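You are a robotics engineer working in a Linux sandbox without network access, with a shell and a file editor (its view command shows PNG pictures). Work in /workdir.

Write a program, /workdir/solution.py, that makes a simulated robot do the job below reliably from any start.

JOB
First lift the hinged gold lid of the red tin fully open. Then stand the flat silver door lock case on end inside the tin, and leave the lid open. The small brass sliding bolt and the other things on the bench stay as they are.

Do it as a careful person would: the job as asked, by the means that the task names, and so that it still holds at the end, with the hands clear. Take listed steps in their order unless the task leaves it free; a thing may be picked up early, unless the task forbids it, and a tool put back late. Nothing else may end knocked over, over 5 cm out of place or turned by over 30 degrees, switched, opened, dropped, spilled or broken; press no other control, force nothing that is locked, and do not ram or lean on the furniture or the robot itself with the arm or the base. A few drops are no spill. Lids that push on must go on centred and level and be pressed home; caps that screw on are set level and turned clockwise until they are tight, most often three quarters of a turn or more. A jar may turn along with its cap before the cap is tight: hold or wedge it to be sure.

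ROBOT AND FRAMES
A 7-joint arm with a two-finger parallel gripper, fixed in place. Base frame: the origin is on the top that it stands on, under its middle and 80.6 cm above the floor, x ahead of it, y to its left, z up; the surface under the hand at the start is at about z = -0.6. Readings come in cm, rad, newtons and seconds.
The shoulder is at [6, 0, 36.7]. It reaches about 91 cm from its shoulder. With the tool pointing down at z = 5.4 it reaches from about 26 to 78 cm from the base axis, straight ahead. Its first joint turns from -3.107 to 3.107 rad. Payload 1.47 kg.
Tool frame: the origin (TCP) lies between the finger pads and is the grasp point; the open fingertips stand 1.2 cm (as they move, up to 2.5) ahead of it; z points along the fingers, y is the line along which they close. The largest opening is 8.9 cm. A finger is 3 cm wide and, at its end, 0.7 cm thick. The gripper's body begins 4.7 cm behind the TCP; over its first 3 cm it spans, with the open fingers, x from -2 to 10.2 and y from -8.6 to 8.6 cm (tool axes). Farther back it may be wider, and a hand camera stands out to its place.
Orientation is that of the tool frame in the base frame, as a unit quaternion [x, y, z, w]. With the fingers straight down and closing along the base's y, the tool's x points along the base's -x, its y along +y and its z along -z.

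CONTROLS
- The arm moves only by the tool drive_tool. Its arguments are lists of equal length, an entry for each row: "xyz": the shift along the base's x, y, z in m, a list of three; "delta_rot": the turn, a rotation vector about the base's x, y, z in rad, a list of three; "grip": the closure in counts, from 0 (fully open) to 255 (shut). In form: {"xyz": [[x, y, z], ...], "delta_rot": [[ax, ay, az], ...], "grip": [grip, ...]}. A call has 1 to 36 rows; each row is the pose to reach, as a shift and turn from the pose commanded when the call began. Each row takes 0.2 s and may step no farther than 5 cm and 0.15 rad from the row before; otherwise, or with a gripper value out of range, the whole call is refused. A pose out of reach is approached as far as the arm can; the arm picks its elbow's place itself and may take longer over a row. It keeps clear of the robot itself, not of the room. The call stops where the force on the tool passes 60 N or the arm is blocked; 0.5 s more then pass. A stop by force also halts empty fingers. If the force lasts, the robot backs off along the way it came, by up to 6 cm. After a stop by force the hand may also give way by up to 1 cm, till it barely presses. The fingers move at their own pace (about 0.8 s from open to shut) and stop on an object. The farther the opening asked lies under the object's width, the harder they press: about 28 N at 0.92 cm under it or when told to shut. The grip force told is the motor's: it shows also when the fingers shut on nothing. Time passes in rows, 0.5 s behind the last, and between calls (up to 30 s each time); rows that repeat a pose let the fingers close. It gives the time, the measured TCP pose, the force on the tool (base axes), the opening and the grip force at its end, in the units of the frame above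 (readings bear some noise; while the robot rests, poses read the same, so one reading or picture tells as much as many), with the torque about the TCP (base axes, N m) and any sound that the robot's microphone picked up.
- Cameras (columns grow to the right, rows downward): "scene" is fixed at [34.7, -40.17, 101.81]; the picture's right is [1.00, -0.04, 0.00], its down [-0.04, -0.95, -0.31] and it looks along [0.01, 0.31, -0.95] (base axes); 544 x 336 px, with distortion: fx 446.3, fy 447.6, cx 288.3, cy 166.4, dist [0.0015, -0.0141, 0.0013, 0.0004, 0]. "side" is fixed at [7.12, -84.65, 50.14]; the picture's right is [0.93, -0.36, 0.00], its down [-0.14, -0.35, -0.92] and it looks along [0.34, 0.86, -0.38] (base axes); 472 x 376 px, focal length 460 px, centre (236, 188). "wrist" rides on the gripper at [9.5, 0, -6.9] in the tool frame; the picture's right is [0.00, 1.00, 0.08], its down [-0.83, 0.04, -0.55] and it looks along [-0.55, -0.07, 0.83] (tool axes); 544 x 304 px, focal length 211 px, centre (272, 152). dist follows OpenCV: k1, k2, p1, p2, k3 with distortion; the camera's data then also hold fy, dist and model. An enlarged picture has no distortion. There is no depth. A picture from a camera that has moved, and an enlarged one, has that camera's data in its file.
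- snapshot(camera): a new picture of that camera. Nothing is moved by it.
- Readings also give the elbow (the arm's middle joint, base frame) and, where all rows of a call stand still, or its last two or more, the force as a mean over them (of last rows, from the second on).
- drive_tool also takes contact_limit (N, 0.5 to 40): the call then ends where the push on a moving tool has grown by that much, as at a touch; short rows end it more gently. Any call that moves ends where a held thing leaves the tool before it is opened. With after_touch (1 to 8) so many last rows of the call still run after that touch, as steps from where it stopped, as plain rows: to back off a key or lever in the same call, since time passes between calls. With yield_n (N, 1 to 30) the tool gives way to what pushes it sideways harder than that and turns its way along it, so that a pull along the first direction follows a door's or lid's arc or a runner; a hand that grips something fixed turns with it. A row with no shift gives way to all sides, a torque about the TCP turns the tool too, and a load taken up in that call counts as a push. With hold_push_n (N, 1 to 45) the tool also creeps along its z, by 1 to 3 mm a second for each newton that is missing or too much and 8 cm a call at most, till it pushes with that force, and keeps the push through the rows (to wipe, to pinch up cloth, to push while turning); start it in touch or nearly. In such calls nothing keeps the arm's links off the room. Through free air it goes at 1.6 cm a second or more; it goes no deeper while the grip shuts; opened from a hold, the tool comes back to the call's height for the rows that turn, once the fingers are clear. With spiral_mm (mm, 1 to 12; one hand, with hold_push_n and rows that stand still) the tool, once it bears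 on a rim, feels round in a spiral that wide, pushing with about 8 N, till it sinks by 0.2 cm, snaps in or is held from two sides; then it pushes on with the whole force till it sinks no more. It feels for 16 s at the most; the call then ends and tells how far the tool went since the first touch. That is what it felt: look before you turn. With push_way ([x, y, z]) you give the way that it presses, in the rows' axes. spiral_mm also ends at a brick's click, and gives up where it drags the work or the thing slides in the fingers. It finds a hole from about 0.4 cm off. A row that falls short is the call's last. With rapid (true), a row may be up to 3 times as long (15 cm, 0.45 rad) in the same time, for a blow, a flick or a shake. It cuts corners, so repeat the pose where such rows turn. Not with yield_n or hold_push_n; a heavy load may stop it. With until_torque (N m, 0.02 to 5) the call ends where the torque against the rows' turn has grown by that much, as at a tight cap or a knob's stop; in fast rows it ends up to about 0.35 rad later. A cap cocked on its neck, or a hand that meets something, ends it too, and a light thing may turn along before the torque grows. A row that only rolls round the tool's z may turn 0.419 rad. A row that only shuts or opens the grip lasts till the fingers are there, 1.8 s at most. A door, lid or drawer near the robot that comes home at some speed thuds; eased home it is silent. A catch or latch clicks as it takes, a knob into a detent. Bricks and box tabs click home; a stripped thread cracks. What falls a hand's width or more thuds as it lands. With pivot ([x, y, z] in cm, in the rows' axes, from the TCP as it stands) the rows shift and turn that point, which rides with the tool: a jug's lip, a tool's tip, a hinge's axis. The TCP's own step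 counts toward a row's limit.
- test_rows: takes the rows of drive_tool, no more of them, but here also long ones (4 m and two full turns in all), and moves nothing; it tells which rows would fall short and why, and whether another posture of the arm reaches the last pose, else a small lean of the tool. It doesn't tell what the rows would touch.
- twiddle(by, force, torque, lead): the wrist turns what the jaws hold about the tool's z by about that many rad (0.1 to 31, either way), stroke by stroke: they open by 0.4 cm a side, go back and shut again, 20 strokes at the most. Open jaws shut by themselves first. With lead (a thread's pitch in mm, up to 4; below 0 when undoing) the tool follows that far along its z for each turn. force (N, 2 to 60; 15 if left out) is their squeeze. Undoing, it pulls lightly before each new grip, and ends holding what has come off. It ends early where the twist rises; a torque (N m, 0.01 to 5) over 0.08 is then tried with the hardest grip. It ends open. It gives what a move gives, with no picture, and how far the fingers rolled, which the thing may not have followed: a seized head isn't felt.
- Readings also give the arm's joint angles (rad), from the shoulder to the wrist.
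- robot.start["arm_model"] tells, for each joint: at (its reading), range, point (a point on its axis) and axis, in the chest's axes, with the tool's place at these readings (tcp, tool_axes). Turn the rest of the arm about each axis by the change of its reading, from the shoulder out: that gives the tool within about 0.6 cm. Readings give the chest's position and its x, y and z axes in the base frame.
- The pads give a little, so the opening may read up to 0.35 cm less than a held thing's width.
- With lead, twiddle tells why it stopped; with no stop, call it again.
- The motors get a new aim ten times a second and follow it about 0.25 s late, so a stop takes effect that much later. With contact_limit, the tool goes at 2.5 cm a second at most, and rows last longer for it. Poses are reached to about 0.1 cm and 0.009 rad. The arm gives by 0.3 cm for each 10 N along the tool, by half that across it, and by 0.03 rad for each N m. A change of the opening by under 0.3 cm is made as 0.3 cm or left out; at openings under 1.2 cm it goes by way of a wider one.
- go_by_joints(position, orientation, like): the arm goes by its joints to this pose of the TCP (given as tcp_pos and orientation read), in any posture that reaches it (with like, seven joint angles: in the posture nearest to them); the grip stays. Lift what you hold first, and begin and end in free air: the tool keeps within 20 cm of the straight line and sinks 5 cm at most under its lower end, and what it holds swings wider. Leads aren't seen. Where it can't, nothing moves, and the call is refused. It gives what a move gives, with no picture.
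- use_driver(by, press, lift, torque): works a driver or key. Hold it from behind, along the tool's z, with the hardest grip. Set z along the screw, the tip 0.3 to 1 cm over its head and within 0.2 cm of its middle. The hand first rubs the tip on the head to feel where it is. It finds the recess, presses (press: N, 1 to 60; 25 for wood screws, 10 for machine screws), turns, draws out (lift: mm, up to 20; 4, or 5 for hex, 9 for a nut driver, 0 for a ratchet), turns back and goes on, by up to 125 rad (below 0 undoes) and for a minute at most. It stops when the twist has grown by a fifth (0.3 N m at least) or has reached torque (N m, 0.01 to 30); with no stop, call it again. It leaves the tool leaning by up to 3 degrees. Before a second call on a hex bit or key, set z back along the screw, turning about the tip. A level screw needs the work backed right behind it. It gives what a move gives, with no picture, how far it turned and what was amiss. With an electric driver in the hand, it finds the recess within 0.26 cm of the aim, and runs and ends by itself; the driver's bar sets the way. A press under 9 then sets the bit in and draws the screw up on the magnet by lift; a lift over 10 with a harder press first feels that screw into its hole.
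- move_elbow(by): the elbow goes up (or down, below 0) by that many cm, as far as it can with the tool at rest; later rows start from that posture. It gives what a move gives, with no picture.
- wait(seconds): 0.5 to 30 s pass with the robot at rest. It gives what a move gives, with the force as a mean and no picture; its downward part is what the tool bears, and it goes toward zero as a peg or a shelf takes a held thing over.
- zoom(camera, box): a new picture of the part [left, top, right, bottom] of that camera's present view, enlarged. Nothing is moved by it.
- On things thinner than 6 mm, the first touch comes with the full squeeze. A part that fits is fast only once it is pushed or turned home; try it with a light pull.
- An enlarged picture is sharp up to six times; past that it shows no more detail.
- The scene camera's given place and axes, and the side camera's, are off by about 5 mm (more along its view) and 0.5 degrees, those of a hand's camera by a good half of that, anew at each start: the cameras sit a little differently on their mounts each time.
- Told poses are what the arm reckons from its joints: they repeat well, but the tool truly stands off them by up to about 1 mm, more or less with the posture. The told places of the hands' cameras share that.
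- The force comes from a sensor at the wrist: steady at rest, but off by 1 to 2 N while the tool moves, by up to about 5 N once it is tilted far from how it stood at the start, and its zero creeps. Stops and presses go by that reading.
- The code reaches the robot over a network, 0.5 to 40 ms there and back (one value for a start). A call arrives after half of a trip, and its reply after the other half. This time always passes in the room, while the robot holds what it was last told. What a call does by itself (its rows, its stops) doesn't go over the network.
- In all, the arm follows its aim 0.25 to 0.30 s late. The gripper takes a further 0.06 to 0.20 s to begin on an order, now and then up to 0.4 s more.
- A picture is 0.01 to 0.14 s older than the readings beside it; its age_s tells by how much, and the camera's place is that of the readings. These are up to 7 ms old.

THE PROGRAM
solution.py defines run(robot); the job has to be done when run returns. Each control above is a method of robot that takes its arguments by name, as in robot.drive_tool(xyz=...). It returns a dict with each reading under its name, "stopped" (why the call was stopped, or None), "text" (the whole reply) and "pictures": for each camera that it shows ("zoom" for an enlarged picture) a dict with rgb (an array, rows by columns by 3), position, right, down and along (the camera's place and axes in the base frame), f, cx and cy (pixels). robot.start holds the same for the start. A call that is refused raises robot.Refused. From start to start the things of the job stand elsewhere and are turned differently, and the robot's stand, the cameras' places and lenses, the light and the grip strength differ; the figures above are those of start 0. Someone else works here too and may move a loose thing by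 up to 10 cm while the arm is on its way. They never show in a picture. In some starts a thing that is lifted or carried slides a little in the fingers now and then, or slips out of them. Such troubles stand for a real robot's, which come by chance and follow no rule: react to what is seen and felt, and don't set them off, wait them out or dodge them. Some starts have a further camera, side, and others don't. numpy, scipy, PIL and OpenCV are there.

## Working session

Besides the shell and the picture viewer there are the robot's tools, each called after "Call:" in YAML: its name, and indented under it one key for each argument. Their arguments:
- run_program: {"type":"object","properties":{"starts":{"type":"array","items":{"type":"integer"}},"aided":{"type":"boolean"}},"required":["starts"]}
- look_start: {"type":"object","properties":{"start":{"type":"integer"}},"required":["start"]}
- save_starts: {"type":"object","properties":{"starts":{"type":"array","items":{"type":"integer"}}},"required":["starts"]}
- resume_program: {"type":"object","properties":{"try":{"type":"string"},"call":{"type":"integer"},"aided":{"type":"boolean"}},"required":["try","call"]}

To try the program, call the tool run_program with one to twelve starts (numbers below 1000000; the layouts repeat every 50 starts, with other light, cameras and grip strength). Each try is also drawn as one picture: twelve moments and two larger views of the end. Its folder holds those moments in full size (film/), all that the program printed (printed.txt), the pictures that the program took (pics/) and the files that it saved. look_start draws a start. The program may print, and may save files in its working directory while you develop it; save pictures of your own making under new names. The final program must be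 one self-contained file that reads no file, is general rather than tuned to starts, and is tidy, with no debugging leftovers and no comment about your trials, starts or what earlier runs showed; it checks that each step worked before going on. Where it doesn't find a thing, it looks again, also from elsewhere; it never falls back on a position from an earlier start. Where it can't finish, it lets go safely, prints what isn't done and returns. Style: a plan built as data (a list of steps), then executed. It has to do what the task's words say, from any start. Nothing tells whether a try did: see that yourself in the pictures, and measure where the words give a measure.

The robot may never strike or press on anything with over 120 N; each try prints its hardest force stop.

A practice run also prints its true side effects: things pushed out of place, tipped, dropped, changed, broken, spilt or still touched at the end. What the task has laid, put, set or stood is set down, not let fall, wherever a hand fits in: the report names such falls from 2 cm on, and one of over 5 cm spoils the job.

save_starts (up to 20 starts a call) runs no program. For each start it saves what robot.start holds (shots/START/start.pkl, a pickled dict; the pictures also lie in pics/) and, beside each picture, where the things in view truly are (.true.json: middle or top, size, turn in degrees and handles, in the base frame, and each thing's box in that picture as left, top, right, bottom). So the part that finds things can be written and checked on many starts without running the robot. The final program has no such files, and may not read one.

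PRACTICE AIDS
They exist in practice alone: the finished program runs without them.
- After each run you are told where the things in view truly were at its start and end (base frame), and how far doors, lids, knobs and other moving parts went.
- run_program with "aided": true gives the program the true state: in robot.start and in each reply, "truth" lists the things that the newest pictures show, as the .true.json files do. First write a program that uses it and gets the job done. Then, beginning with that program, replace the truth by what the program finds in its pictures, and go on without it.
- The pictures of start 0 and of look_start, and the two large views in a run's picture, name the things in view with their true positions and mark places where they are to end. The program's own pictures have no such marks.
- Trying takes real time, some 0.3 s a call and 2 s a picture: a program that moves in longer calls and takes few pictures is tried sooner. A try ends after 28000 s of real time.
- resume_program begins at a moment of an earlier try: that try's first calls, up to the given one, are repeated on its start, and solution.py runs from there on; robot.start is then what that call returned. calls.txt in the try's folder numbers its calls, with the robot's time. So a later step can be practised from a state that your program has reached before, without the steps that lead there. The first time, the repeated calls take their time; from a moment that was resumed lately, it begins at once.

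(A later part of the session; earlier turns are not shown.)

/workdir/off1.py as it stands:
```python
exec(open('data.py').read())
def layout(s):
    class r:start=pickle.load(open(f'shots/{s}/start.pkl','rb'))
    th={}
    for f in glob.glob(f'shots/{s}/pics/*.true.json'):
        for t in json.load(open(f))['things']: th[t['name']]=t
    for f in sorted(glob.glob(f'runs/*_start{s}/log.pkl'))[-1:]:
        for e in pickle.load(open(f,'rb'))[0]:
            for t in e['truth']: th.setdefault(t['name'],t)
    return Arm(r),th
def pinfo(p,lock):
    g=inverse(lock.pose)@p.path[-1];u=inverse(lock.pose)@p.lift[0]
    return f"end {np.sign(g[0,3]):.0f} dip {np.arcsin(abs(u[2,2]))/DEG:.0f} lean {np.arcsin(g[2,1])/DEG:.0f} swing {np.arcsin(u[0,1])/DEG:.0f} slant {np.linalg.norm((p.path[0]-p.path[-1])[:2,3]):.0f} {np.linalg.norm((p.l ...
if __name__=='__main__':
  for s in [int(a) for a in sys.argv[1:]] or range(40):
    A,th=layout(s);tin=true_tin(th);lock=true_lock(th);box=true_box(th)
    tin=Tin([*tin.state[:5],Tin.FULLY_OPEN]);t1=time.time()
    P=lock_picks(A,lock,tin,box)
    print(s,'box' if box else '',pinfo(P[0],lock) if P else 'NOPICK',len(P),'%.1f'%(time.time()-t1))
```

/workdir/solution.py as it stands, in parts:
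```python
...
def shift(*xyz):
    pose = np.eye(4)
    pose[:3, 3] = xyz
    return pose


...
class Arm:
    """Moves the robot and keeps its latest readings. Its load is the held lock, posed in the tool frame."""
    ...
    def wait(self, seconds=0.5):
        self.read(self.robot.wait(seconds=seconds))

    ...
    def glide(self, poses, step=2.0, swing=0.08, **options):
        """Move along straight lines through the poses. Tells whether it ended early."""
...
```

```bash
cd /workdir && cat src/b_arm.py
```

```text
# ---------------------------------------------------------------- the arm

OPEN_GAP = 8.87
STAND = [Block(np.eye(4), (-13, -13.5, 0), (15, 22, 10)), Block(np.eye(4), (-14, 12, 0), (-5, 22, 150))]
COLUMN = Block(np.eye(4), (-1, -7, 0), (13, 7, 43))


def jaw_counts(gap):
    return int(round(255 * np.clip(1 - gap / OPEN_GAP, 0, 1)))


def jaw_link_angle(gap):
    return np.arccos((gap / 2 - 0.9) / 5.5)


def fingertip(gap):
    """How far the fingertips stand ahead of the TCP at this opening."""
    return 5.5 * np.sin(jaw_link_angle(gap)) - 3.0


def hand_balls(gap, camera):
    """The hand as balls (x, y, z, radius) in the tool frame."""
    tip, pad = fingertip(gap), gap / 2
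    swing = jaw_link_angle(gap) - 0.43
    joint = np.array([pad + 1.1, tip - 4.6])
    knuckle = np.array([3.5 + 4.85 * np.cos(swing), -9.1 + 4.85 * np.sin(swing)])
    side = [(x, pad + 0.38, z, 0.4) for x in (-1.17, 1.17) for z in tip - np.linspace(0.33, 3.4, 7)]
    side += [(x, pad + 0.38, tip - 0.36, 0.4) for x in (-0.6, 0, 0.6)]
    side += [(x, pad + 0.9, z, 0.5) for x in (-0.4, 0.4) for z in tip - np.linspace(1.25, 3.7, 4)]
    side += [(x, *joint, 0.75) for x in (-0.75, 0, 0.75)]
    side += [(0, *point, 0.8) for point in np.linspace(joint, knuckle, 5)[1:]]
    side += [(0, *(knuckle + part * ((3.5, -9.1) - knuckle)), 0.8) for part in (0.2, 0.4)]
    side += [(0, 3.0, -6.6, 2.5), (0, 1.0, -6.6, 2.5), (0, 2.3, -9.5, 3.0), (0, 1.5, -12.5, 3.5),
             (0, 0.6, -15, 4.0), (0, 3.8, -17.5, 1.4), (-4.6, 0.6, -8.8, 1.5), (-4.6, 0.6, -10.9, 1.5)]
    side = np.array(side)
    housing = apply(camera, (0, 0, -1.2))
    middle = [(0, 0, z, 4.3) for z in (-18, -21, -24)]
    middle += [(*housing, 2.1), (6.3, 0, -9.7, 1.2), (4.3, 0, -11, 1.2)]
    return np.vstack([side, side * (1, -1, 1, 1), middle])


def swing_balls(load):
    """Wherever a held lock may get to if it swings in the fingers, as balls in the tool frame."""
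    angles, reaches = np.arange(-60, 61, 15) * DEG, np.multiply((4.5, 8, 11.5), load.scale)
    return np.array([(reach * np.sin(angle) - 0.8, side * load.width, reach * np.cos(angle) + 1.4, 1.0)
                     for angle, reach, side in product(angles, reaches, (-0.5, 0.5))])


def clearance(centres, radii, blocks):
    """The least distance between balls and blocks, for each set of balls."""
    return np.min([(block.distance(centres) - radii).min(-1) for block in blocks], axis=0)


def hand_clearance(poses, balls, blocks):
    return clearance(apply(np.asarray(poses), balls[:, :3]), balls[:, 3], blocks)


class Chain:
    """The arm's kinematics. Every method takes many postures at once."""

    def __init__(self, start):
        model = start["arm_model"]
        chest, axes = np.array(start["chest position"]), np.array(start["chest axes"])
        self.zero = np.array(model["at"])
        self.low, self.high = np.array(model["range"]).T
        self.high[5] = min(self.high[5], 2.4)  # beyond this the hand folds onto the forearm
        self.points = chest + np.array(model["point"]) @ axes
        self.axes = unit(np.array(model["axis"]) @ axes)
        self.tool = shift(*(chest + np.array(model["tcp"]) @ axes))
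        self.tool[:3, :3] = Rotation.from_matrix((np.array(model["tool_axes"]) @ axes).T).as_matrix()

    def bearing(self, point):
        way = np.asarray(point)[..., :2] - self.points[0, :2]
        return np.arctan2(way[..., 1], way[..., 0])

    def forward(self, joints):
        """The tool's pose, and a point and the axis of each joint."""
        rotation, origin = np.tile(np.eye(3), (len(joints), 1, 1)), np.zeros((len(joints), 3))
        points, axes = [], []
        for point, axis, angle in zip(self.points, self.axes, (joints - self.zero).T[..., None, None]):
            points.append(rotation @ point + origin)
            axes.append(rotation @ axis)
            skew = np.cross(np.eye(3), axis)
            rotation = rotation @ (np.eye(3) + np.sin(angle) * skew + (1 - np.cos(angle)) * skew @ skew)
            origin = points[-1] - rotation @ point
        motion = np.tile(np.eye(4), (len(joints), 1, 1))
        motion[:, :3, :3], motion[:, :3, 3] = rotation, origin
        return motion @ self.tool, np.stack(points, 1), np.stack(axes, 1)

    def linearised(self, joints):
        """The tool's pose and its Jacobian, in which 30 cm count like one rad."""
        pose, points, axes = self.forward(joints)
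        moves = np.cross(axes, pose[:, None, :3, 3] - points) / 30
        return pose, np.concatenate([moves, axes], -1).transpose(0, 2, 1)

    def solve(self, goals, joints, rounds, stiff_elbow=False):
        """Postures near the given ones for the goals, and which of them are usable."""
        freedom = np.array([1, 1, 0.15 if stiff_elbow else 1, 1, 1, 1, 1])
        for _ in range(rounds):
            pose, jacobian = self.linearised(joints)
            way, rotation = difference(pose, goals)
            error = np.hstack([way / 30, rotation])
            back = (jacobian * freedom ** 2).transpose(0, 2, 1)
            step = (back @ np.linalg.solve(jacobian @ back + 0.002 * np.eye(6), error[..., None]))[..., 0]
            joints = joints + step / np.maximum(np.abs(step).max(1, keepdims=True) / 0.4, 1)
        return joints, np.linalg.norm(error, axis=1) < 0.004

    def slack(self, joints):
        return np.minimum(joints - self.low, self.high - joints).min(-1)

    def is_comfortable(self, joints, margin):
        """Whether the joints are off their ends by the margin, with the elbow up and not folded tight."""
        swivel, fold = np.abs(joints[..., 2]), joints[..., 3]
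        return (self.slack(joints) > margin) & (swivel < 1.5 - 3 * margin) & (fold < 2.85 - 1.5 * margin)

    def strain(self, joints):
        """A cost that grows near the joints' ends and near singular postures."""
        agility = np.linalg.svd(self.linearised(joints)[1], compute_uv=False)[:, -1]
        return (0.15 / np.maximum(self.slack(joints), 0.01)) ** 2 + (0.15 / np.maximum(agility, 0.01)) ** 2

    def postures(self, goals):
        """All kinds of posture with the elbow up that reach the goals: (goal's index, joints)."""
        goals = np.asarray(goals)
        kinds = np.array([(0, 0.3, swivel, 1.4, twist, bend, 0) for swivel in (0, -0.7, 0.7)
                          for twist, bend in ((0, 1.2), (1.6, 1.2), (-1.6, 1.2), (3.1, 1.0), (0, -0.8))])
        index = np.repeat(np.arange(len(goals)), len(kinds))
        seeds = np.tile(kinds, (len(goals), 1))
        seeds[:, 0] = self.bearing(apply(goals, (0, 0, -20)))[index]
        reached = self.forward(seeds)[0]
        across = np.einsum("nij,ni->nj", reached[:, :3, :3], goals[index, :3, 0])
        seeds[:, 6] = np.arctan2(across[:, 1], across[:, 0])
        joints, good = self.solve(goals[index], seeds, 25, stiff_elbow=True)
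        joints = wrap(joints)
        good &= self.is_comfortable(joints, 0.1)
        keys = np.column_stack([index, np.round(joints / 0.3)])[good]
        first = np.unique(keys, axis=0, return_index=True)[1]
        return index[good][first], joints[good][first]

    def follow(self, joints, paths):
        """Follow one path of poses from each posture: the postures, and the worst strain so far."""
        postures, strains = [], []
        for goals in np.swapaxes(paths, 0, 1):
            joints, good = self.solve(goals, joints, 5)
            postures.append(joints)
            strains.append(np.where(good & (self.slack(joints) > 0.05), self.strain(joints), np.inf))
        return np.stack(postures, 1), np.maximum.accumulate(np.stack(strains, 1), 1)

    def link_balls(self, joints):
        """The elbow, forearm and wrist as balls: their centres and radii."""
        _, points, axes = self.forward(joints)
        wrist, forearm, hinge = points[:, 5], axes[:, 4], axes[:, 5]
        centres = [points[:, 3], wrist + 4.5 * hinge, wrist - 4.5 * hinge]
        centres += [wrist - back * forearm for back in (7, 14, 21, 28)]
        return np.stack(centres, 1), np.array([7.5, 5.2, 5.2, 7, 5.5, 5.5, 6])


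class Arm:
    """Moves the robot and keeps its latest readings. Its load is the held lock, posed in the tool frame."""

    def __init__(self, robot):
        self.robot = robot
        self.chain = Chain(robot.start)
        self.asked_gap = OPEN_GAP
        self.load = None
        self.read(robot.start)
        self.camera = inverse(self.pose) @ camera_pose(robot.start["pictures"]["wrist"])

    def read(self, reply):
        self.pose = shift(*reply["tcp_pos"])
        self.pose[:3, :3] = Rotation.from_quat(reply["orientation"]).as_matrix()
        self.joints = np.array(reply["joint angles"])
        self.gap = reply["finger_gap"]
        self.torque = np.array(reply["ft_torque"])
        return reply["stopped"]

    def wait(self, seconds=0.5):
        self.read(self.robot.wait(seconds=seconds))

    def rows(self, poses):
        ways, rotations = difference(self.pose, np.array(poses))
        return dict(xyz=(ways / 100).tolist(), delta_rot=rotations.tolist(),
                    grip=[jaw_counts(self.asked_gap)] * len(poses))

    def glide(self, poses, step=2.0, swing=0.08, **options):
        """Move along straight lines through the poses. Tells whether it ended early."""
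        path = between([self.pose, *poses], step, swing)
        for first in range(0, len(path), 36):
            part = path[first:first + 36]
            if self.read(self.robot.drive_tool(**self.rows(part), **options)) or separation(self.pose, part[-1]) > 2:
                return True
        return False

    def feel(self, goal, step=0.3, limit=4):
        """Creep towards the goal till a touch stops the hand twice at one place. Gives the distance left."""
        left = np.inf
        for _ in range(5):
            stopped = self.glide([goal], step, 0.03, contact_limit=limit)
            before, left = left, separation(self.pose, goal)
            if not stopped or before - left < 0.2:
                break
        return left

    def probe(self):
        """Press lightly on what the hand touches. Gives the torque that this causes."""
        before = self.torque
        self.glide([shift(0, 0, -0.2) @ self.pose] * 2)
        return self.torque - before

    def can_glide(self, poses):
        return "row" not in str(self.robot.test_rows(**self.rows(poses)).get("would fall short"))

    def jaws(self, gap):
        self.asked_gap = gap
        self.read(self.robot.drive_tool(**self.rows([self.pose] * 2)))

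    def balls(self, gap=None):
        """The hand as balls in the tool frame: as it is now, with its load, or else empty at this opening."""
        balls = hand_balls(self.gap if gap is None else gap, self.camera)
        return np.vstack([balls, swing_balls(self.load)]) if self.load and gap is None else balls

    def rooms(self, joints, blocks, balls):
        """The clearance of the balls and the links from each block and from the robot itself, in each posture."""
        hand = apply(self.chain.forward(joints)[0], balls[:, :3])
        centres, radii = self.chain.link_balls(joints)
        centres, radii = np.concatenate([centres, hand], 1), np.append(radii, balls[:, 3])
        rooms = [clearance(centres, radii, [block]) for block in blocks + STAND]
        return np.array([*rooms, clearance(centres[:, 1:], radii[1:], [COLUMN])])

    def room(self, joints, blocks, balls):
        return self.rooms(joints.reshape(-1, 7), blocks, balls).min(0).reshape(joints.shape[:-1])

    def detours(self, goal):
        """Random ways of four legs to the goal posture, the best first.

        A load keeps near the straight line, and so over the bench, under fingers that point downwards.
        """
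        direct = np.linspace(self.joints, goal, 5)
        line = self.chain.forward(direct)[0]
        line[:, :3, 3] = np.linspace(line[0, :3, 3], line[-1, :3, 3], 5)
        to_line = self.chain.solve(line, direct, 8, stiff_elbow=True)[0] - direct
        bows = np.sin(np.pi * np.outer(np.linspace(0, 1, 5), (1, 2, 3))) * (1, 0.5, 0.3)
        sizes = np.linspace(0, (0.35, 0.6, 0.15, 0.6, 0.5, 0.6, 0.4), 4000)[:, None]
        ways = direct + RANDOM.random((len(sizes), 1, 1)) ** 0.5 * to_line
        ways += bows @ RANDOM.normal(0, sizes, (len(sizes), 3, 7))
        poses = self.chain.forward(ways.reshape(-1, 7))[0].reshape(-1, 5, 4, 4)
        costs = track_length(ways) + track_length(poses[..., :3, 3]) / 20
        good = self.chain.is_comfortable(ways[:, 1:-1], 0.02).all(1)
        if self.load:
            across = unit(np.cross(line[-1, :3, 3] - line[0, :3, 3], Z))
            costs += np.abs((poses - line)[..., :3, 3] @ across).sum(1) / 10
            good &= poses[..., 2, 2].max(1) < max(*line[[0, -1], 2, 2], -0.7) + 0.2
        return ways[good][np.argsort(costs[good])]

    def route(self, goal, blocks, climb):
        """Postures that lead past the blocks to the goal. From tight ends the clearance climbs by so many cm a rad."""
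        balls, parts = self.balls(), RANDOM.permutation(np.arange(1, 40) / 40)
        ends = self.rooms(np.array([self.joints, goal]), blocks, balls)
        ends -= np.clip(ends / 3, 0.15, 0.5)
        climb *= np.abs(goal - self.joints).max()
        for ways in np.array_split(self.detours(goal), (1, 20, 100, 400, 1200)):
            for part in takewhile(lambda _: len(ways), parts):
                leg, rest = int(4 * part), 4 * part % 1
                needed = np.minimum((ends + (climb * part, climb * (1 - part))).min(1, keepdims=True), 2.5)
                joints = (1 - rest) * ways[:, leg] + rest * ways[:, leg + 1]
                ways = ways[np.all(self.rooms(joints, blocks, balls) > needed, 0)]
            if len(ways):
                return list(ways[0, 1:])
        return []

    def go_to(self, joints):
        pose = self.chain.forward(joints[None])[0][0]
        position, orientation = pose[:3, 3].tolist(), Rotation.from_matrix(pose[:3, :3]).as_quat().tolist()
        if self.read(self.robot.go_by_joints(position=position, orientation=orientation, like=joints.tolist())):
            raise Trouble("the arm was stopped on its way")

    def travel(self, goal, blocks):
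        """Go by the joints to the goal posture, if there is a way."""
        for climb in (4, 2, 0):
            with suppress(self.robot.Refused):
                if route := self.route(goal, blocks, climb):
                    for joints in route:
                        self.go_to(joints)
                    return True
        return False

    def aim(self, target, sights, blocks, rolls=range(0, 360, 45)):
        """Point the wrist camera at the target, past the load. Sights are (azimuth, dip, distance), the best first."""
        goals, costs, asides = [], [], (-0.6, 0.6) if self.load else (0,)
        for (rank, (azimuth, dip, distance)), roll, aside in product(enumerate(sights), rolls, asides):
            eye = shift(*target) @ turn(Z, azimuth) @ turn(Y, np.pi / 2 + dip) @ shift(0, 0, -distance)
            goals.append(eye @ turn(Z, (90 + roll) * DEG) @ turn(X, -0.15) @ turn(Y, aside) @ inverse(self.camera))
            costs.append(3.0 * rank)
        index, joints = self.chain.postures(goals)
        if len(index):
            cost = np.array(costs)[index] + self.chain.strain(joints) + np.abs(joints[:, 2])
            cost += 0.6 * np.linalg.norm(joints - self.joints, axis=1)
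            cost[self.room(joints, blocks, self.balls(None if self.load else OPEN_GAP)) < 2] = np.inf
            for best in np.argsort(cost)[:6]:
                if np.isfinite(cost[best]) and self.travel(joints[best], blocks):
                    if not self.load and self.asked_gap < OPEN_GAP:
                        self.jaws(OPEN_GAP)
                    return True
        return False
```

```bash
cd /workdir && cat mont.py; python3 - <<'E'
from PIL import Image
import glob
fs=['213_zoom','219_zoom','229_wrist','241_zoom','248_zoom','261_wrist','266_wrist','292_wrist']
ims=[Image.open(f'runs/033_start124/pics/{f}.png').convert('RGB') for f in fs]
print([i.size for i in ims])
W=760;H=425
m=Image.new('RGB',(2*W,4*H))
for k,i in enumerate(ims): m.paste(i.resize((W,H)),((k%2)*W,(k//2)*H))
m.save('m.png')
E
```

```text
import sys,cv2,numpy as np
def mont(files,out,cols=3,scale=1,labels=None):
    ims=[cv2.imread(f) if isinstance(f,str) else f for f in files]
    h=max(i.shape[0] for i in ims);w=max(i.shape[1] for i in ims)
    rows=(len(ims)+cols-1)//cols
    M=np.zeros((rows*h,cols*w,3),np.uint8)
    for k,i in enumerate(ims):
        i=i.copy()
        l=labels[k] if labels else (files[k] if isinstance(files[k],str) else '')
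        cv2.putText(i,str(l)[-40:],(2,12),0,0.4,(0,0,0),3);cv2.putText(i,str(l)[-40:],(2,12),0,0.4,(0,255,255),1)
        M[k//cols*h:k//cols*h+i.shape[0],k%cols*w:k%cols*w+i.shape[1]]=i
    if scale!=1:M=cv2.resize(M,None,fx=scale,fy=scale,interpolation=cv2.INTER_AREA if scale<1 else cv2.INTER_CUBIC)
    cv2.imwrite(out,M)
if __name__=='__main__':
    mont(sys.argv[4:],sys.argv[1],int(sys.argv[2]),float(sys.argv[3]))
[(544, 304), (544, 304), (544, 304), (544, 304), (544, 304), (544, 304), (544, 304), (544, 304)]
```

View /workdir/m.png

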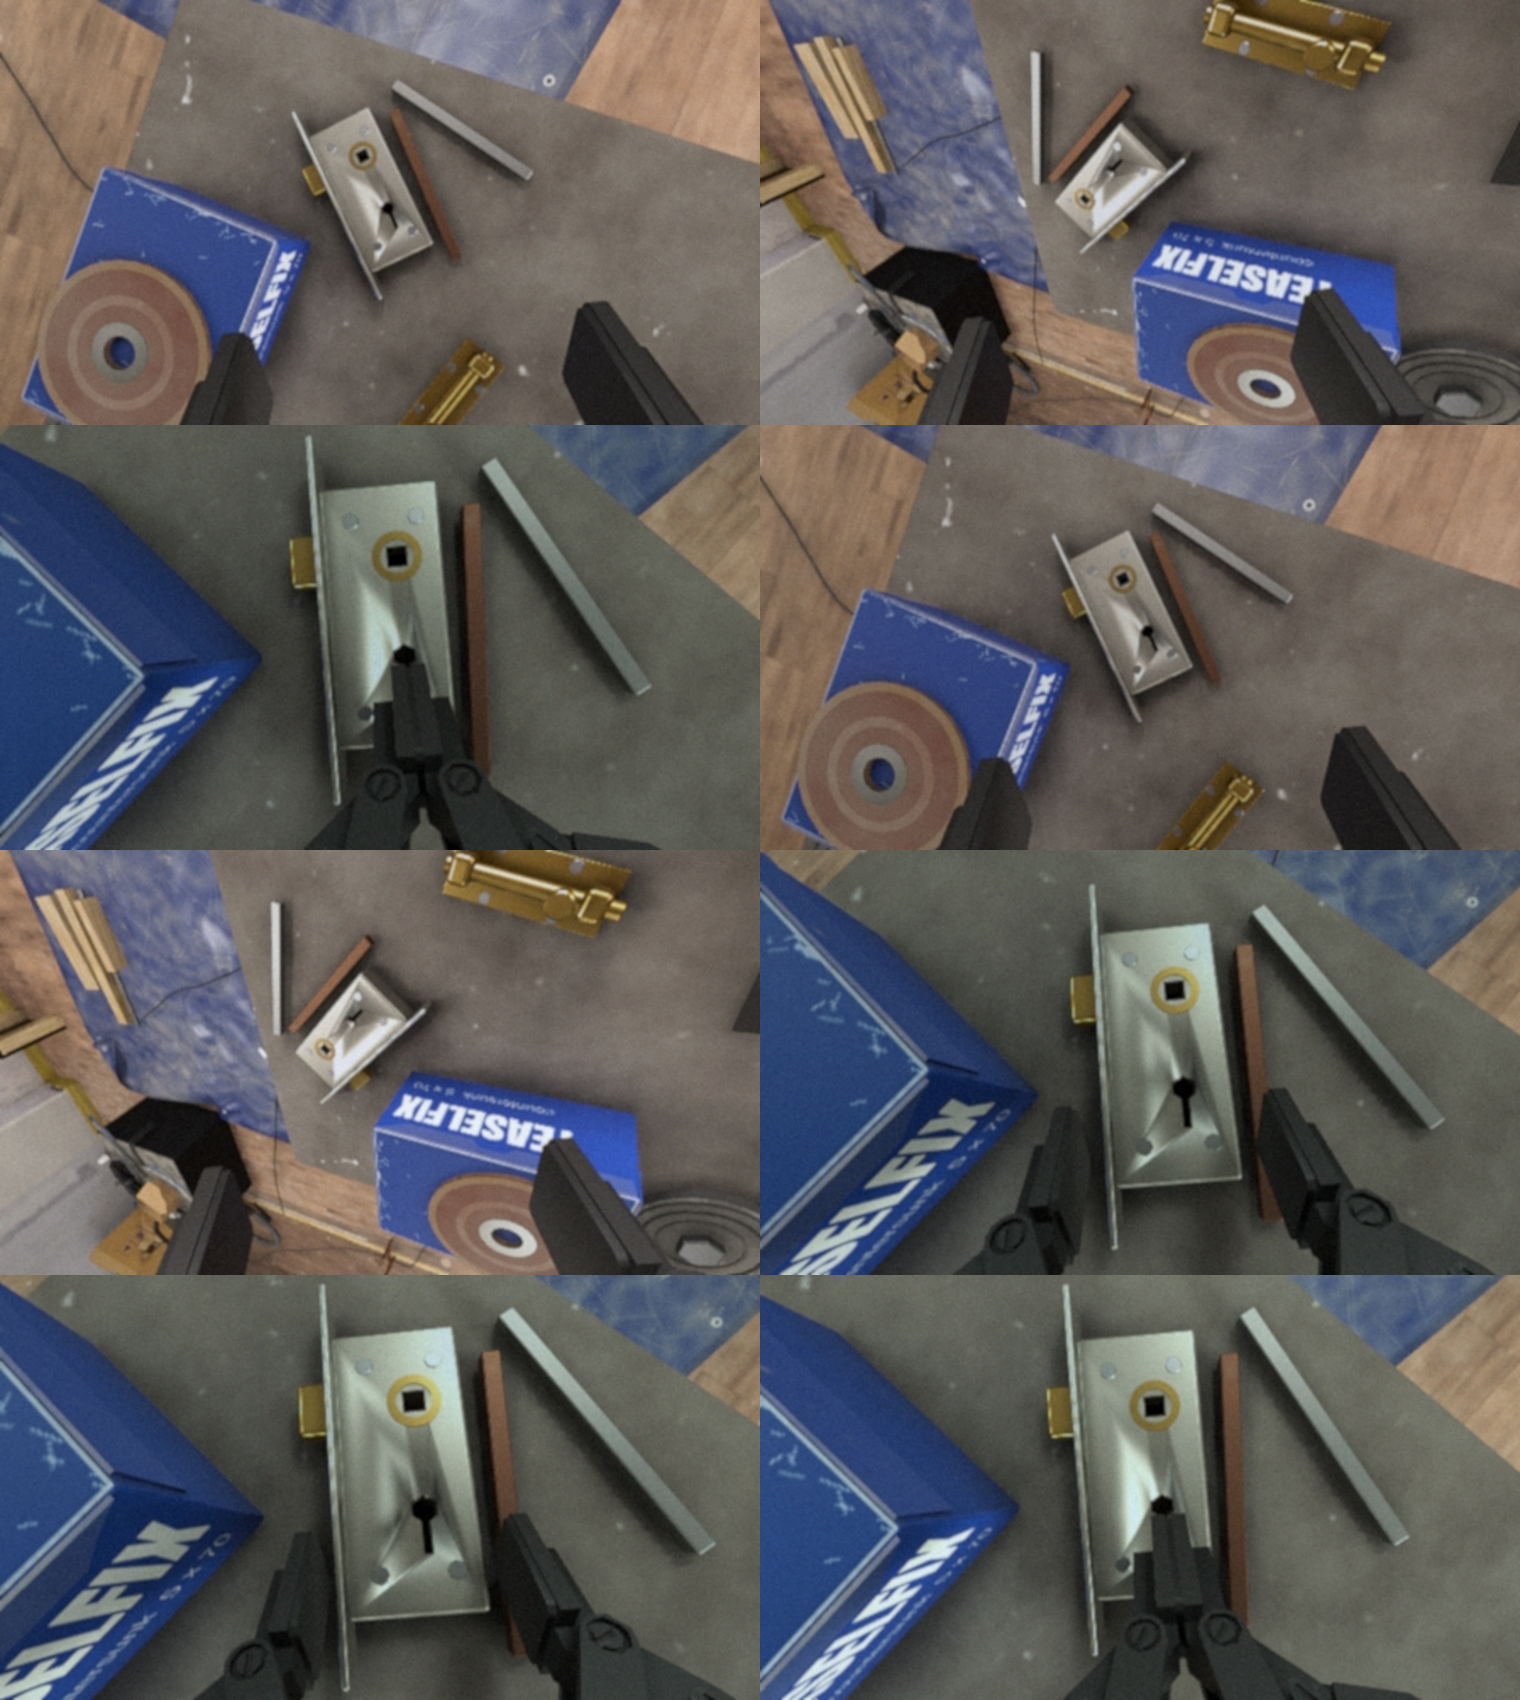

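```bash
cd /workdir && cat src/d_things.py; grep -n "near_end" -r src src_v3 src_v4 | head -20
```

```text
# ---------------------------------------------------------------- the things

NO_SPOTS = np.zeros((0, 3)), np.zeros(0, int)


def pieces(*lines, length=0.6):
    """Lines through corners, cut into short pieces: an array of (start, end)."""
    cuts = [np.linspace(a, b, int(np.linalg.norm(np.subtract(b, a)) / length) + 2)
            for line in lines for a, b in zip(line, line[1:])]
    return np.concatenate([np.stack([cut[:-1], cut[1:]], 1) for cut in cuts])


def box_lines(low, high):
    corners = list(product(*zip(low, high)))
    return [(corners[a], corners[a | bit]) for a in range(8) for bit in (1, 2, 4) if not a & bit]


def ring(x, y, z, radius, sides, start=0.0):
    angles = start + np.linspace(0, 2 * np.pi, sides + 1)
    return [(x + radius * np.cos(angle), y + radius * np.sin(angle), z) for angle in angles]


def all_round(points):
    return np.vstack([apply(turn(Z, side * np.pi / 2), points) for side in range(4)])


class Fingers:
    """The fingers, by whose edges the wrist camera's true place is found."""
    EDGES = pieces([(1.3, 0, -0.14), (-1.47, 0, -0.14), (-1.47, 0, -3.5)],
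                   [(1.53, 0.2, -0.23), (1.53, 0.65, -0.23), (1.53, 0.7, -1.3)], length=0.2)

    def __init__(self, pose, gap):
        self.pose, self.gap = pose, gap

    def marks(self, eye):
        edges = self.EDGES + (0, self.gap / 2, fingertip(self.gap))
        return apply(self.pose, np.vstack([edges, edges * (1, -1, 1)])), *NO_SPOTS

    def screens(self):
        return []

    def blocks(self):
        tip, pad = fingertip(self.gap), self.gap / 2
        parts = [[(-1.7, pad - 0.1, tip - 4), (1.7, pad + 1.1, tip + 0.15)],
                 [(-1.6, pad, -12), (1.8, pad + 5, tip - 3.5)]]
        return [Block(self.pose, *np.multiply(part, (1, side, 1))) for part in parts for side in (1, -1)]


class Tin:
    """State: x, y, bench height, the yaw of the front, scale, the lid's angle."""
    HALF, HEIGHT, WALL = 4.5, 11.5, 0.3
    BODY = np.array([(-HALF, -HALF, 0), (HALF, HALF, HEIGHT)])
    HINGE = np.array([-4.7, 0, 11.7])
    LID = np.array([(0.2, -4.5, 0), (9.2, 4.5, 0.6)])
    TAB = np.array([(9.2, -1.5, 0.15), (10.4, 1.5, 0.5)])
    FULLY_OPEN = 105 * DEG

    CORNERS = all_round([(4.45, -3.95, 0), (4.45, 3.95, 0), (4.3, 4.3, 0)])
    UPRIGHT = pieces([(0, 0, 0.3), (0, 0, HEIGHT - 0.3)])
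    FOOT_AND_RIM = all_round(pieces(*[[(4.35, -3.8, z), (4.35, 3.8, z)] for z in (0, HEIGHT)]))
    LABEL = pieces([(4.45, -3.5, 5.7), (4.45, 3.5, 5.7), (4.45, 3.5, 8.05), (4.45, -3.5, 8.05), (4.45, -3.5, 5.7)])
    LID_EDGES = pieces(*box_lines(*LID), *box_lines(*TAB))
    BODY_SPOTS = all_round(list(product([HALF], (-3.3, -1.1, 1.1, 3.3), (0.8, 2.8, 5, 8.8, 10.6))))
    LID_SPOTS = np.array(list(product((1, 3.5, 6, 8.4), (-3.7, -1.2, 1.2, 3.7), (0, 0.6))))

    def __init__(self, state):
        self.state = np.array(state, float)
        self.scale, self.angle = self.state[4:6]
        self.pose = shift(*self.state[:3]) @ turn(Z, self.state[3])

    def lid_pose(self, angle):
        return self.pose @ shift(*self.HINGE * self.scale) @ turn(Y, -angle)

    def body(self):
        return Block(self.pose, *self.BODY * self.scale)

    def walls(self):
        wall = np.array([(self.HALF - self.WALL, -self.HALF, 0), (self.HALF, self.HALF, self.HEIGHT)]) * self.scale
        return [Block(self.pose @ turn(Z, side * np.pi / 2), *wall) for side in range(4)]

    def lid(self):
        return [Block(self.lid_pose(self.angle), *part * self.scale) for part in (self.LID, self.TAB)]

    def blocks(self):
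        return [self.body(), *self.lid()]

    def sweep(self):
        """The space that it may take up, however the lid stands."""
        return Block(self.pose, *np.array([(-7.8, -self.HALF, 0), (5.7, self.HALF, 22.1)]) * self.scale)

    def screens(self):
        cross = np.array([(-4.3, -3.85, -0.5), (4.3, 3.85, self.HEIGHT)]) * self.scale
        return [Block(self.pose @ turn(Z, yaw), *cross) for yaw in (0, np.pi / 2)] + self.lid()

    def marks(self, eye):
        eye = apply(inverse(self.pose), eye) / self.scale
        sideways = unit((self.CORNERS - eye)[:, :2]) @ (-eye[1], eye[0])
        outline = [self.UPRIGHT + self.CORNERS[pick(sideways)] for pick in (np.argmin, np.argmax)]
        body_edges, lid_pose = np.vstack([self.FOOT_AND_RIM, self.LABEL, *outline]), self.lid_pose(self.angle)
        edges = apply(self.pose, body_edges * self.scale), apply(lid_pose, self.LID_EDGES * self.scale)
        spots = apply(self.pose, self.BODY_SPOTS * self.scale), apply(lid_pose, self.LID_SPOTS * self.scale)
        return np.vstack(edges), np.vstack(spots), np.repeat([RED, NOT_RED], [len(part) for part in spots])


class Lock:
    """Its x runs along it to the latch's end, its y to the faceplate, its z out of the keyhole."""
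    BODY = np.array([(-5.45, -2.6, 0), (5.45, 2.37, 1.45)])
    PLATE = np.array([(-7.5, 2.37, 0), (7.5, 2.62, 2.2)])
    LATCH = np.array([(1.55, 2.62, 0.5), (3.65, 3.84, 1.3)])
    RESTS = [np.eye(4), shift(0, 0, 1.82) @ turn(X, 8.6 * DEG) @ turn(Y, np.pi)]

    KEYHOLE = pieces(ring(-1.72, -0.7, 0, 0.5, 6),
                     [(-2.1, -0.55, 0), (-3.3, -0.55, 0), (-3.3, -0.85, 0), (-2.1, -0.85, 0)])
    HUB = pieces(ring(2.5, -0.7, 0, 0.56, 4, np.pi / 4), ring(2.5, -0.7, 0, 1.06, 16))
    CASE = pieces(*[(a, b) for a, b in box_lines(*BODY) if a[1] < 0],
                  *box_lines(*PLATE), *box_lines(*LATCH), length=0.8)
    EDGES = np.vstack([CASE, KEYHOLE, HUB, KEYHOLE + BODY[1] * Z, HUB + BODY[1] * Z])

    def __init__(self, pose, scale):
        self.pose, self.scale = pose, scale
        self.width = (self.PLATE[1, 1] - self.BODY[0, 1]) * scale

    def middle(self):
        return apply(self.pose, self.BODY.mean(0) * self.scale)

    def underside(self):
        """The frame of the face on which it lies, with z upwards."""
        if self.pose[2, 2] > 0:
            return self.pose
        return self.pose @ shift(0, 0, self.BODY[1, 2] * self.scale) @ turn(Y, np.pi)

    def near_end(self):
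        """A spot on its upper face, at the end that lies towards the robot."""
        frame = self.underside()
        return apply(frame, self.scale * np.array([-4 * np.sign(frame[:3, 0] @ frame[:3, 3]), -0.8, self.BODY[1, 2]]))

    def outline(self):
        """Points along its edges, in its own frame."""
        lines = [np.linspace((low[0], y, z), (high[0], y, z), int(high[0] - low[0]) + 1)
                 for low, high in (self.BODY, self.PLATE, self.LATCH)
                 for y in (low[1], high[1]) for z in (low[2], high[2])]
        return np.vstack(lines) * self.scale

    def screens(self):
        return [Block(self.pose, *part * self.scale) for part in (self.BODY, self.PLATE, self.LATCH)]

    def marks(self, eye):
        return apply(self.pose, self.EDGES * self.scale), *NO_SPOTS


class Carton:
    """The blue box, which may stand in the hand's way. State: x, y, bench height, yaw, length, width, height."""
    EDGES = pieces(*box_lines((-0.5, -0.5, 0), (0.5, 0.5, 1)), length=0.07)
    SPOTS = all_round([*product([0.5], (-0.45, -0.15, 0.15, 0.45), (0.1, 0.9)),
                       (0.45, 0.45, 1), (0.45, 0.35, 1), (0.35, 0.45, 1)])

    def __init__(self, state):
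        self.pose, self.size = shift(*state[:3]) @ turn(Z, state[3]), np.array(state[4:])

    def screens(self):
        return [Block(self.pose, self.size * (-0.5, -0.5, 0), self.size * (0.5, 0.5, 1))]

    def marks(self, eye):
        return (apply(self.pose, self.EDGES * self.size), apply(self.pose, self.SPOTS * self.size),
                np.full(len(self.SPOTS), BLUE))


src/g_job.py:204:            self.first_place = lock.near_end()
src/g_job.py:250:        arm, spot = self.arm, self.lock.near_end()
src/g_job.py:269:            spots = lock.near_end() + ways
src/d_things.py:132:    def near_end(self):
src_v3/g_job.py:184:            self.first_place = lock.near_end()
src_v3/g_job.py:230:        arm, spot = self.arm, self.lock.near_end()
src_v3/g_job.py:249:            spots = lock.near_end() + ways
src_v3/d_things.py:124:    def near_end(self):
src_v4/g_job.py:200:            self.first_place = lock.near_end()
src_v4/g_job.py:246:        arm, spot = self.arm, self.lock.near_end()
src_v4/g_job.py:265:            spots = lock.near_end() + ways
src_v4/d_things.py:128:    def near_end(self):
```

```bash
cd /workdir && cat dev_log.py dev_force.py dev_force2.py mk.sh ed.py
```

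```text
# ===== development wrapper: logs pictures, fits and (if aided) the truth; the job itself uses none of it
import pickle,traceback,sys,time
np.set_printoptions(precision=2,suppress=True,linewidth=200)
_run=run
def run(robot):
    log=[];th={};out=[];J=[];tag=['start'];T0=time.time();last={}
    def P(*a):out.append(' '.join(str(x) for x in a))
    def note(r,name):
        for t in r.get('truth') or []:th[t['name']]=t
        A=J[0].arm if J else Arm(robot)
        f=sys._getframe();names=[]
        while f:names.append(f.f_code.co_name);f=f.f_back
        tg=next((n for n in names if hasattr(Job,n) and n!='__init__'),'start')
        for k,p in r['pictures'].items():log.append(dict(tag=tg,step=tag[0],cam=k,src=name,pic=p,tool=A.pose.copy(),gap=A.gap,truth=r.get('truth') or [],th=dict(th),load=A.load and (A.load.pose,A.load.scale),joints=A.joints.copy(),offset=J[0].eyes.correction if J else None,tin=J[0].tin.state if J and J[0].tin else None,lock=(J[0].lock.pose,J[0].lock.scale) if J and J[0].lock else None,nb=[(b.pose,b.half) for b in J[0].neighbours] if J else [],n=R.n if J else 0))
    class R:
        start=robot.start;Refused=robot.Refused;n=0
        def __getattr__(s,name):
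            def call(**k):
                R.n+=1
                try:r=getattr(robot,name)(**k)
                except robot.Refused as e:P('  refused',name,str(e)[:40],J[0].arm.joints,np.array(k.get('like',0)));raise
                if name=='test_rows' and 'row' in str(r.get('would fall short')):P('  short',str(r.get('would fall short'))[:150])
                if r.get('stopped'):P('  stop#%d'%R.n,name,r['stopped'].replace('the force on the tool changed by as much as was asked','TOUCH'+' '*70)[8:90].strip(),r['tcp_pos'],r['contact_force'],r['ft_torque'])
                if r.get('sound'):P('  sound',r['sound'])
                if name in('zoom','snapshot'):note(r,k['camera'])
                return r
            return call
    def wrap_(cls,name,after):
        f=getattr(cls,name) if cls else globals()[name]
        def g(*a,**k):
            r=f(*a,**k)
            try:after(r,*a)
            except Exception as e:P('  (%s)'%name,repr(e))
            return r
        setattr(cls,name,g) if cls else globals().__setitem__(name,g)
    def share(r,f):
        t=f.thing;o=''
        if sys._getframe(2).f_code.co_name=='<lambda>':return
        if isinstance(t,Tin) and 'spiced caddy lid' in th and 'lock case' in th:d=t.state-true_tin(th).state;d[3]=wrap(d[3]);o='err %s'%(d*[1,1,1,57,10,57])
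        if isinstance(t,Lock) and 'lock case' in th:o='err %s s%.3f'%(apply(t.pose,(0,0,1.1*t.scale))-th['lock case']['centre'],t.scale-max(th['lock case']['size'])/15)
        P('  [%d]'%(len(log)-1),type(t).__name__,'%.2f/%.0f'%(r,sum(v.agreement(t)[1] for v in f.views)),f.state,o)
    wrap_(Job,'__init__',lambda r,j,*a:J.append(j));wrap_(Fit,'share',share)
    def begun(o,j,*a):
        if isinstance(o,Pick):
            g=inverse(j.lock.underside())@o.path[-1];u=inverse(j.lock.underside())@o.lift[0]
            P(f"  end {np.sign(g[0,3]):.0f} dip {np.arcsin(abs(u[2,2]))/DEG:.0f} lean {np.arcsin(g[2,1])/DEG:.0f} swing {np.arcsin(u[0,1])/DEG:.0f} c{o.cost:.1f}")
        elif isinstance(o,Stroke):P('  width %.1f to %.0f c%.1f'%(o.width,o.angle/DEG,o.cost),(inverse(j.tin.lid_pose(j.tin.angle))@o.path[2])[:3,2])
        elif isinstance(o,Drag):P('  drag c%.1f'%o.cost,o.path[0][:3,2],(o.path[4]-o.path[3])[:3,3])
        else:P('  c%.1f short %.1f'%(o.cost,o.short),(inverse(j.tin.pose)@o.path[-1])[:3,2])
    wrap_(Job,'begin',begun);wrap_(None,'fit_tilt',lambda r,*a:P('  tilt',difference(np.eye(4),r)[1]@J[0].arm.camera[:3,:3]/DEG));wrap_(Arm,'probe',lambda r,a:P('  probe',r));wrap_(Arm,'jaws',lambda r,a,g:g==0 and P('  gap',a.gap));wrap_(Arm,'feel',lambda r,a,*x:r>.2 and P('  left %.2f'%r))
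    def stepper(s):
        def act(j):tag[0]=s.act.__name__;P(tag[0],'#%d'%R.n,'%.0fs'%(time.time()-T0));s.act(j)
        return s._replace(act=act)
    PLAN[:]=[stepper(s) for s in PLAN]
    import builtins
    globals()['print']=lambda *a:(P('>>',*a),builtins.print(*a))
    note(robot.start,'start')
    try:_run(R())
    except Exception:P(traceback.format_exc());builtins.print('CRASH',traceback.format_exc()[-300:])
    finally:
        P('end #%d %.0fs'%(R.n,time.time()-T0));open('dev.txt','w').write('\n'.join(out)+'\n');pickle.dump((log,th),open('log.pkl','wb'))
# dev: drag the lock towards the spindles once, to try the drag and the blocked finger
_pl=Job.pick_lock;_n=[0]
def pick_lock(j):
    _n[0]+=1
    if _n[0]==1:
        first=j.first_place;j.first_place=j.lock.near_end()+j.lock.pose[:3,:3]@(3.5,-1.3,0);j.way_out=X;j.make_room();j.first_place=first;return
    _pl(j)
PLAN[:]=[s._replace(act=pick_lock) if s.act is _pl else s for s in PLAN]

_ls=Job.let_swing;_n=[0]
def forced(job):
    a=job.arm;_n[0]+=1
    if _n[0]<=2:
        for k in range(4):
            a.asked_gap=a.load.width-.12
            p=a.pose
            a.read(a.robot.drive_tool(**a.rows([shift(0,0,z)@p for z in (14,14,0,14,14,0,14,0,0)]),rapid=True))
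            a.jaws(0);job.see_load()
            d=np.linalg.norm(difference(a.load.pose,job.pick.load.pose)[1])/DEG;print('droop',round(d))
            if d>25:break
    _ls(job)
    if _n[0]==1:job.put_back()
Job.let_swing=forced
#!/bin/sh
# mk.sh [final]
if [ "$1" = final ]; then cat src/[a-g]_*.py > solution.py; else cat src/[a-g]_*.py truth.py dev_log.py > solution.py; fi
python -c "import solution"
import glob
def rep(a,b,n=1):
    hit=[f for f in glob.glob('src/*.py') if a in open(f).read()]
    assert len(hit)==1,(hit,a[:70])
    s=open(hit[0]).read();assert s.count(a)==n,(s.count(a),a[:70])
    open(hit[0],'w').write(s.replace(a,b))
def span(a,z,b):
    "replace from a up to (not including) z; z=None: to the end"
    hit=[f for f in glob.glob('src/*.py') if a in open(f).read()]
    assert len(hit)==1,(hit,a[:70])
    s=open(hit[0]).read();assert s.count(a)==1,a
    i=s.index(a);j=len(s) if z is None else s.index(z,i+1)
    open(hit[0],'w').write(s[:i]+b+s[j:])
```

```bash
cd /workdir && sed -n 226,238p runs/033_start124/calls.txt | cut -c1-330; echo; sed -n 40,62p runs/033_start124/dev.txt | cut -c1-200; echo; grep -l make_room runs/*/dev.txt; grep -A22 "pick_lock #562" runs/033_start124/dev.txt | cut -c1-200
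```

```text
226 353.8 s snapshot
227 357.2 s drive_tool
228 358.6 s drive_tool
229 359.6 s wait
230 359.6 s snapshot
231 360.6 s drive_tool
232 363.9 s drive_tool
233 364.9 s wait
234 365.9 s go_by_joints
235 366.8 s go_by_joints
236 367.7 s go_by_joints
237 368.6 s go_by_joints
238 369.9 s drive_tool

  [27] Lock 0.48/146 [78.48 39.41 -0.81  0.68  1.06] err [-0.12  0.01  0.15] s-0.003
  [27] Carton 0.55/138 [66.17 50.72 -1.03 -0.15 17.   12.34  8.52] 
pick_lock #156 324s
  end -1 dip 45 lean 0 swing 0 c7.5
  [28] Lock 0.53/81 [ 0.03 -0.02 -0.2   0.   -0.    0.  ] err [-0.08  0.01 -0.04] s-0.003
  [29] Lock 0.51/81 [ 0.   -0.02 -0.21  0.   -0.   -0.  ] err [-0.11 -0.   -0.06] s-0.003
  stop#169 drive_tool in row 14: TOUCH [74.86, 36.44, 2.29] [-0.1, 0.1, 0.4] [0.04, -0.05, 0.01]
  stop#170 drive_tool in row 4: TOUCH [74.94, 36.41, 2.31] [-0.3, -0.4, 1.2] [0.02, -0.04, 0.02]
  left 1.27
  [30] Lock 0.51/81 [ 0.03 -0.02 -0.22 -0.    0.    0.  ] err [-0.09  0.01 -0.07] s-0.003
  probe [-0.08 -0.05 -0.07]
>> Could not pick up the lock case: the hand came down on something
find_lock #175 374s
  [31] Lock 0.55/79 [78.43 39.37 -0.94  0.69  1.06] err [-0.17 -0.03  0.03] s0.003
  [32] Lock 0.47/148 [78.42 39.35 -0.7   0.69  1.06] err [-0.18 -0.05  0.26] s-0.001
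  [32] Carton 0.51/135 [66.16 50.72 -0.96 -0.15 16.97 12.35  8.43] 
make_room #188 395s
  gap 0.0
  drag c1.2 [ 0.44  0.37 -0.82] [-2.9  -0.06  0.  ]
  [33] Lock 0.52/64 [ 0.11 -0.01 -0.36 -0.    0.   -0.01] err [-0.09  0.01 -0.1 ] s-0.001
  stop#198 drive_tool in row 10: TOUCH [75.53, 35.88, 3.58] [-0.1, -0.3, 0.3] [0.03, -0.01, 0.01]
  stop#199 drive_tool in row 3: TOUCH [75.53, 35.92, 3.58] [0.3, 0.0, 0.7] [0.06, -0.04, 0.01]
  left 0.40

runs/033_start124/dev.txt
pick_lock #562 1173s
  end -1 dip 50 lean 0 swing 0 c7.3
  [84] Lock 0.54/82 [ 0.07 -0.03 -0.21  0.   -0.    0.  ] err [-0.07 -0.08 -0.03] s-0.002
  [85] Lock 0.52/82 [ 0.07 -0.01 -0.24  0.   -0.   -0.  ] err [-0.08 -0.07 -0.05] s-0.002
  stop#575 drive_tool in row 19: TOUCH [74.95, 36.49, 1.49] [0.3, -0.2, 0.9] [0.02, -0.01, 0.03]
  stop#576 drive_tool in row 3: TOUCH [74.87, 36.46, 1.49] [0.3, 0.0, 0.9] [0.04, 0.0, 0.04]
  left 0.40
  [86] Lock 0.52/79 [ 0.05 -0.01 -0.29  0.   -0.   -0.  ] err [-0.1  -0.07 -0.11] s-0.002
  gap 5.55
  [87] Lock 0.56/73 [-0.13 -0.07  0.16 -0.   -0.07  0.02] err [-0.12  0.   -0.32] s-0.002
stand_lock #583 1233s
  c6.3 short 0.0 [-0.09  0.72 -0.69]
  [88] Lock 0.52/73 [ 0.38 -0.06  0.63 -0.01 -0.06  0.  ] err [ 0.19  0.19 -0.06] s-0.002
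  c3.7 short 0.0 [-0.16  0.71 -0.69]
  [89] Lock 0.59/69 [ 0.39 -0.01  0.59  0.   -0.06 -0.  ] err [ 0.11  0.16 -0.03] s-0.002
  [90] Tin 0.56/42 [68.29 -8.86 -0.85  5.57  1.06  1.79] err [ 0.    0.07  0.16 -0.07 -0.04 -0.27]
  [91] Tin 0.49/46 [68.33 -8.97 -0.87  5.57  1.05  1.79] err [ 0.04 -0.03  0.13 -0.26 -0.06 -0.29]
  stop#605 drive_tool in row 6: TOUCH [67.01, -10.42, 14.02] [-0.3, -0.6, -2.9] [-0.02, -0.06, -0.02]
  stop#606 drive_tool in row 4: TOUCH [67.05, -10.48, 14.02] [0.2, -0.6, -3.2] [-0.06, -0.11, -0.03]
  left 1.50
find_tin #611 1315s
  [93] Tin 0.51/232 [68.26 -8.8  -1.03  5.57  1.05  1.8 ] err [-0.02  0.14 -0.03 -0.39 -0.05  0.11]
find_lock #624 1330s
```

```bash
cd /workdir && cp -r src src_v5 && cat src/[a-g]_*.py > solution.py && cat >> solution.py <<'E'

def run(robot):
    np.set_printoptions(precision=2,suppress=True)
    class A(Arm):
        def __init__(s,robot):
            s.robot=robot;s.asked_gap=0;s.load=None;s.read(robot.wait(seconds=.5))
        def read(s,r):
            s.f=np.array(r['contact_force']);return Arm.read(s,r)
    a=A(robot);p0=a.pose.copy();f0=a.f
    for depth in (.1,.3,.7):
        for way in ((-1.2,0,0),(.9,.8,0)):
            a.glide([shift(0,0,.5)@p0,p0],.2)
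            pr=shift(0,0,-depth)@p0
            a.glide([pr,shift(*way)@pr],.25)
            print(depth,way,'pos',a.pose[:3,3]-p0[:3,3],'f',a.f-f0)
            a.glide([shift(0,0,.7)@a.pose],.3)
E
cat off4.py
```

```text
exec(open('off1.py').read().split("if __name__")[0])
def foot(t,m=0):return ((t['centre'][0],t['centre'][1]),(t['size'][0]+2*m,t['size'][1]+2*m),t['yaw'])
def hit(a,b):return cv2.rotatedRectangleIntersection(a,b)[0]!=0
if sys.argv[1]=='moves':
  for name,l in logs('runs/0*'):
    L=[e['th']['lock case'] for e in l if 'th' in e and 'lock case' in e['th'] and not e.get('load')]
    for a,b in zip(L,L[1:]):
        d=np.array(b['centre'])-a['centre']
        if np.linalg.norm(d)>1.5 and abs(d[2])<2:print(name,turn(Z,-a['yaw']*DEG)[:3,:3]@d,b['yaw']-a['yaw'])
  sys.exit()
rng=np.random.default_rng(1)
lock_settings=lambda *a:[Setting(3,0,0,0,0)]
for s in map(int,sys.argv[1:]):
    A,th=layout(s);tin=true_tin(th);box=true_box(th);tin=Tin([*tin.state[:5],Tin.FULLY_OPEN]);o=[]
    others=[t for n,t in th.items() if 'size' in t and 'centre' in t and 'yaw' in t and not n.startswith('lock')]
    while len(o)<6:
        L=dict(th['lock case']);a=rng.uniform(0,6.28);d=rng.uniform(3,10)*np.array([np.cos(a),np.sin(a),0]);L['centre']=L['centre']+d;L['yaw']+=rng.uniform(-1,1)*float(os.environ.get('YAW',0))
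        if any(hit(foot(L,.3),foot(t)) for t in others):continue
        lock=true_lock({'lock case':L})
        if box and box[0].distance(apply(lock.pose,lock.outline())).min()<.3:continue
        P=lock_picks(A,lock,tin,box)
        o.append('%.0f'%P[0].cost if P else 'NO(r%.0f,box%.1f,tin%.1f)'%(np.linalg.norm(lock.pose[:2,3]-(6,0)),box[0].distance(apply(lock.pose,(-5,2.6,1))) if box else 99,tin.body().distance(apply(lock.pose,(-5,-2.6,1)))))
    print(s,*o,flush=True,end=' | ')
```

Call:
resume_program:
  try: "033_start124"
  call: 199

```text
start 124: the program ran to its end; ended at 341 s after 19 calls; force stops 0; side effects: lock case is still touched; picture: runs/034_start124/film.png
truly, at the start (base frame, cm): spiced caddy lid middle [68.2, -8.7, 12.4], turned to 7.7 degrees (shut 0.0, open 105.0); lock case middle [75.9, 39.1, 0.2], turned 34.0 degrees
truly, at the end (base frame, cm): spiced caddy lid middle [63.4, -4.7, 16.3], turned to 103.1 degrees (shut 0.0, open 105.0); lock case middle [78.6, 39.4, 0.2], turned 39.0 degrees; door spindle middle [80.1, 35.3, -0.5], turned 37.0 degrees; lock latch middle [78.7, 43.6, -0.1], slid to -0.0 (shut 0.0, open 1.2); door spindle middle [84.8, 33.7, -0.5], turned 68.0 degrees; barrel bolt middle [64.2, 29.4, 0.0], turned -23.0 degrees; bolt knob middle [63.7, 29.7, 0.4], slid to -0.0 (shut 0.0, open 3.2); large screw box middle [66.2, 50.8, 3.2], turned -9.0 degrees; grinding disc middle [64.1, 51.6, 7.6], turned 13.0 degrees; blue clamp jaw middle [53.3, 22.2, 0.1], slid to -3.62 (shut -3.6, open 11.4); gauge fence middle [48.6, 29.9, 1.0], slid to 0.0 (shut 0.0, open 7.4); strap hinge leaf middle [48.0, 37.5, -0.8], turned to -0.0 degrees (shut 0.0, open 175.0); backing pad middle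 [51.4, 56.8, 0.1], turned -7.0 degrees; pencil gauge middle [45.9, 30.2, 0.9], turned -7.0 degrees; sliding clamp middle [54.9, 20.9, 0.1], turned -7.0 degrees; digital caliper middle [55.8, 11.4, -0.5], turned -7.0 degrees
truly, parts that move: spiced caddy lid turns from 0 (shut) to 105 (open) degrees: 7.7 at the start, 7.7 to 105 on the way, 103.1 at the end; caliper jaw slides from 0 (shut) to 110 (open) mm: -0 at the start, -0 to -0 on the way, -0 at the end; blue clamp jaw slides from -36 (shut) to 114 (open) mm: -36.2 at the start, -36.2 to -36.2 on the way, -36.2 at the end; top leg of the rule turns from 0 (shut) to 180 (open) degrees: 0 at the start, 0 to 0 on the way, 0 at the end; bolt knob slides from 0 (shut) to 32 (open) mm: -0 at the start, -0 to -0 on the way, -0 at the end; third leg of the rule turns from 0 (shut) to 180 (open) degrees: 0 at the start, 0 to 0 on the way, 0 at the end; second leg of the rule turns from 0 (shut) to 180 (open) degrees: 0 at the start, 0 to 0 on the way, 0 at the end; gauge fence slides from 0 (shut) to 74 (open) mm: 0 at the start, 0 to 0 on the way, 0 at the end
0.1 (-1.2, 0, 0) pos [-1.23  0.04 -0.01] f [ 1.6 -0.8  1.8]
0.1 (0.9, 0.8, 0) pos [ 0.88  0.79 -0.02] f [ 0.2 -1.6  1.3]
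0.3 (-1.2, 0, 0) pos [-1.09  0.03 -0.01] f [ 2.2 -0.4  2.5]
0.3 (0.9, 0.8, 0) pos [ 0.9   0.8  -0.02] f [-1.3 -2.3  5.2]
0.7 (-1.2, 0, 0) pos [-0.73 -0.01 -0.02] f [ 3.2 -0.7  4.8]
0.7 (0.9, 0.8, 0) pos [ 0.99  0.77 -0.01] f [-4.4 -3.7  8.7]
```

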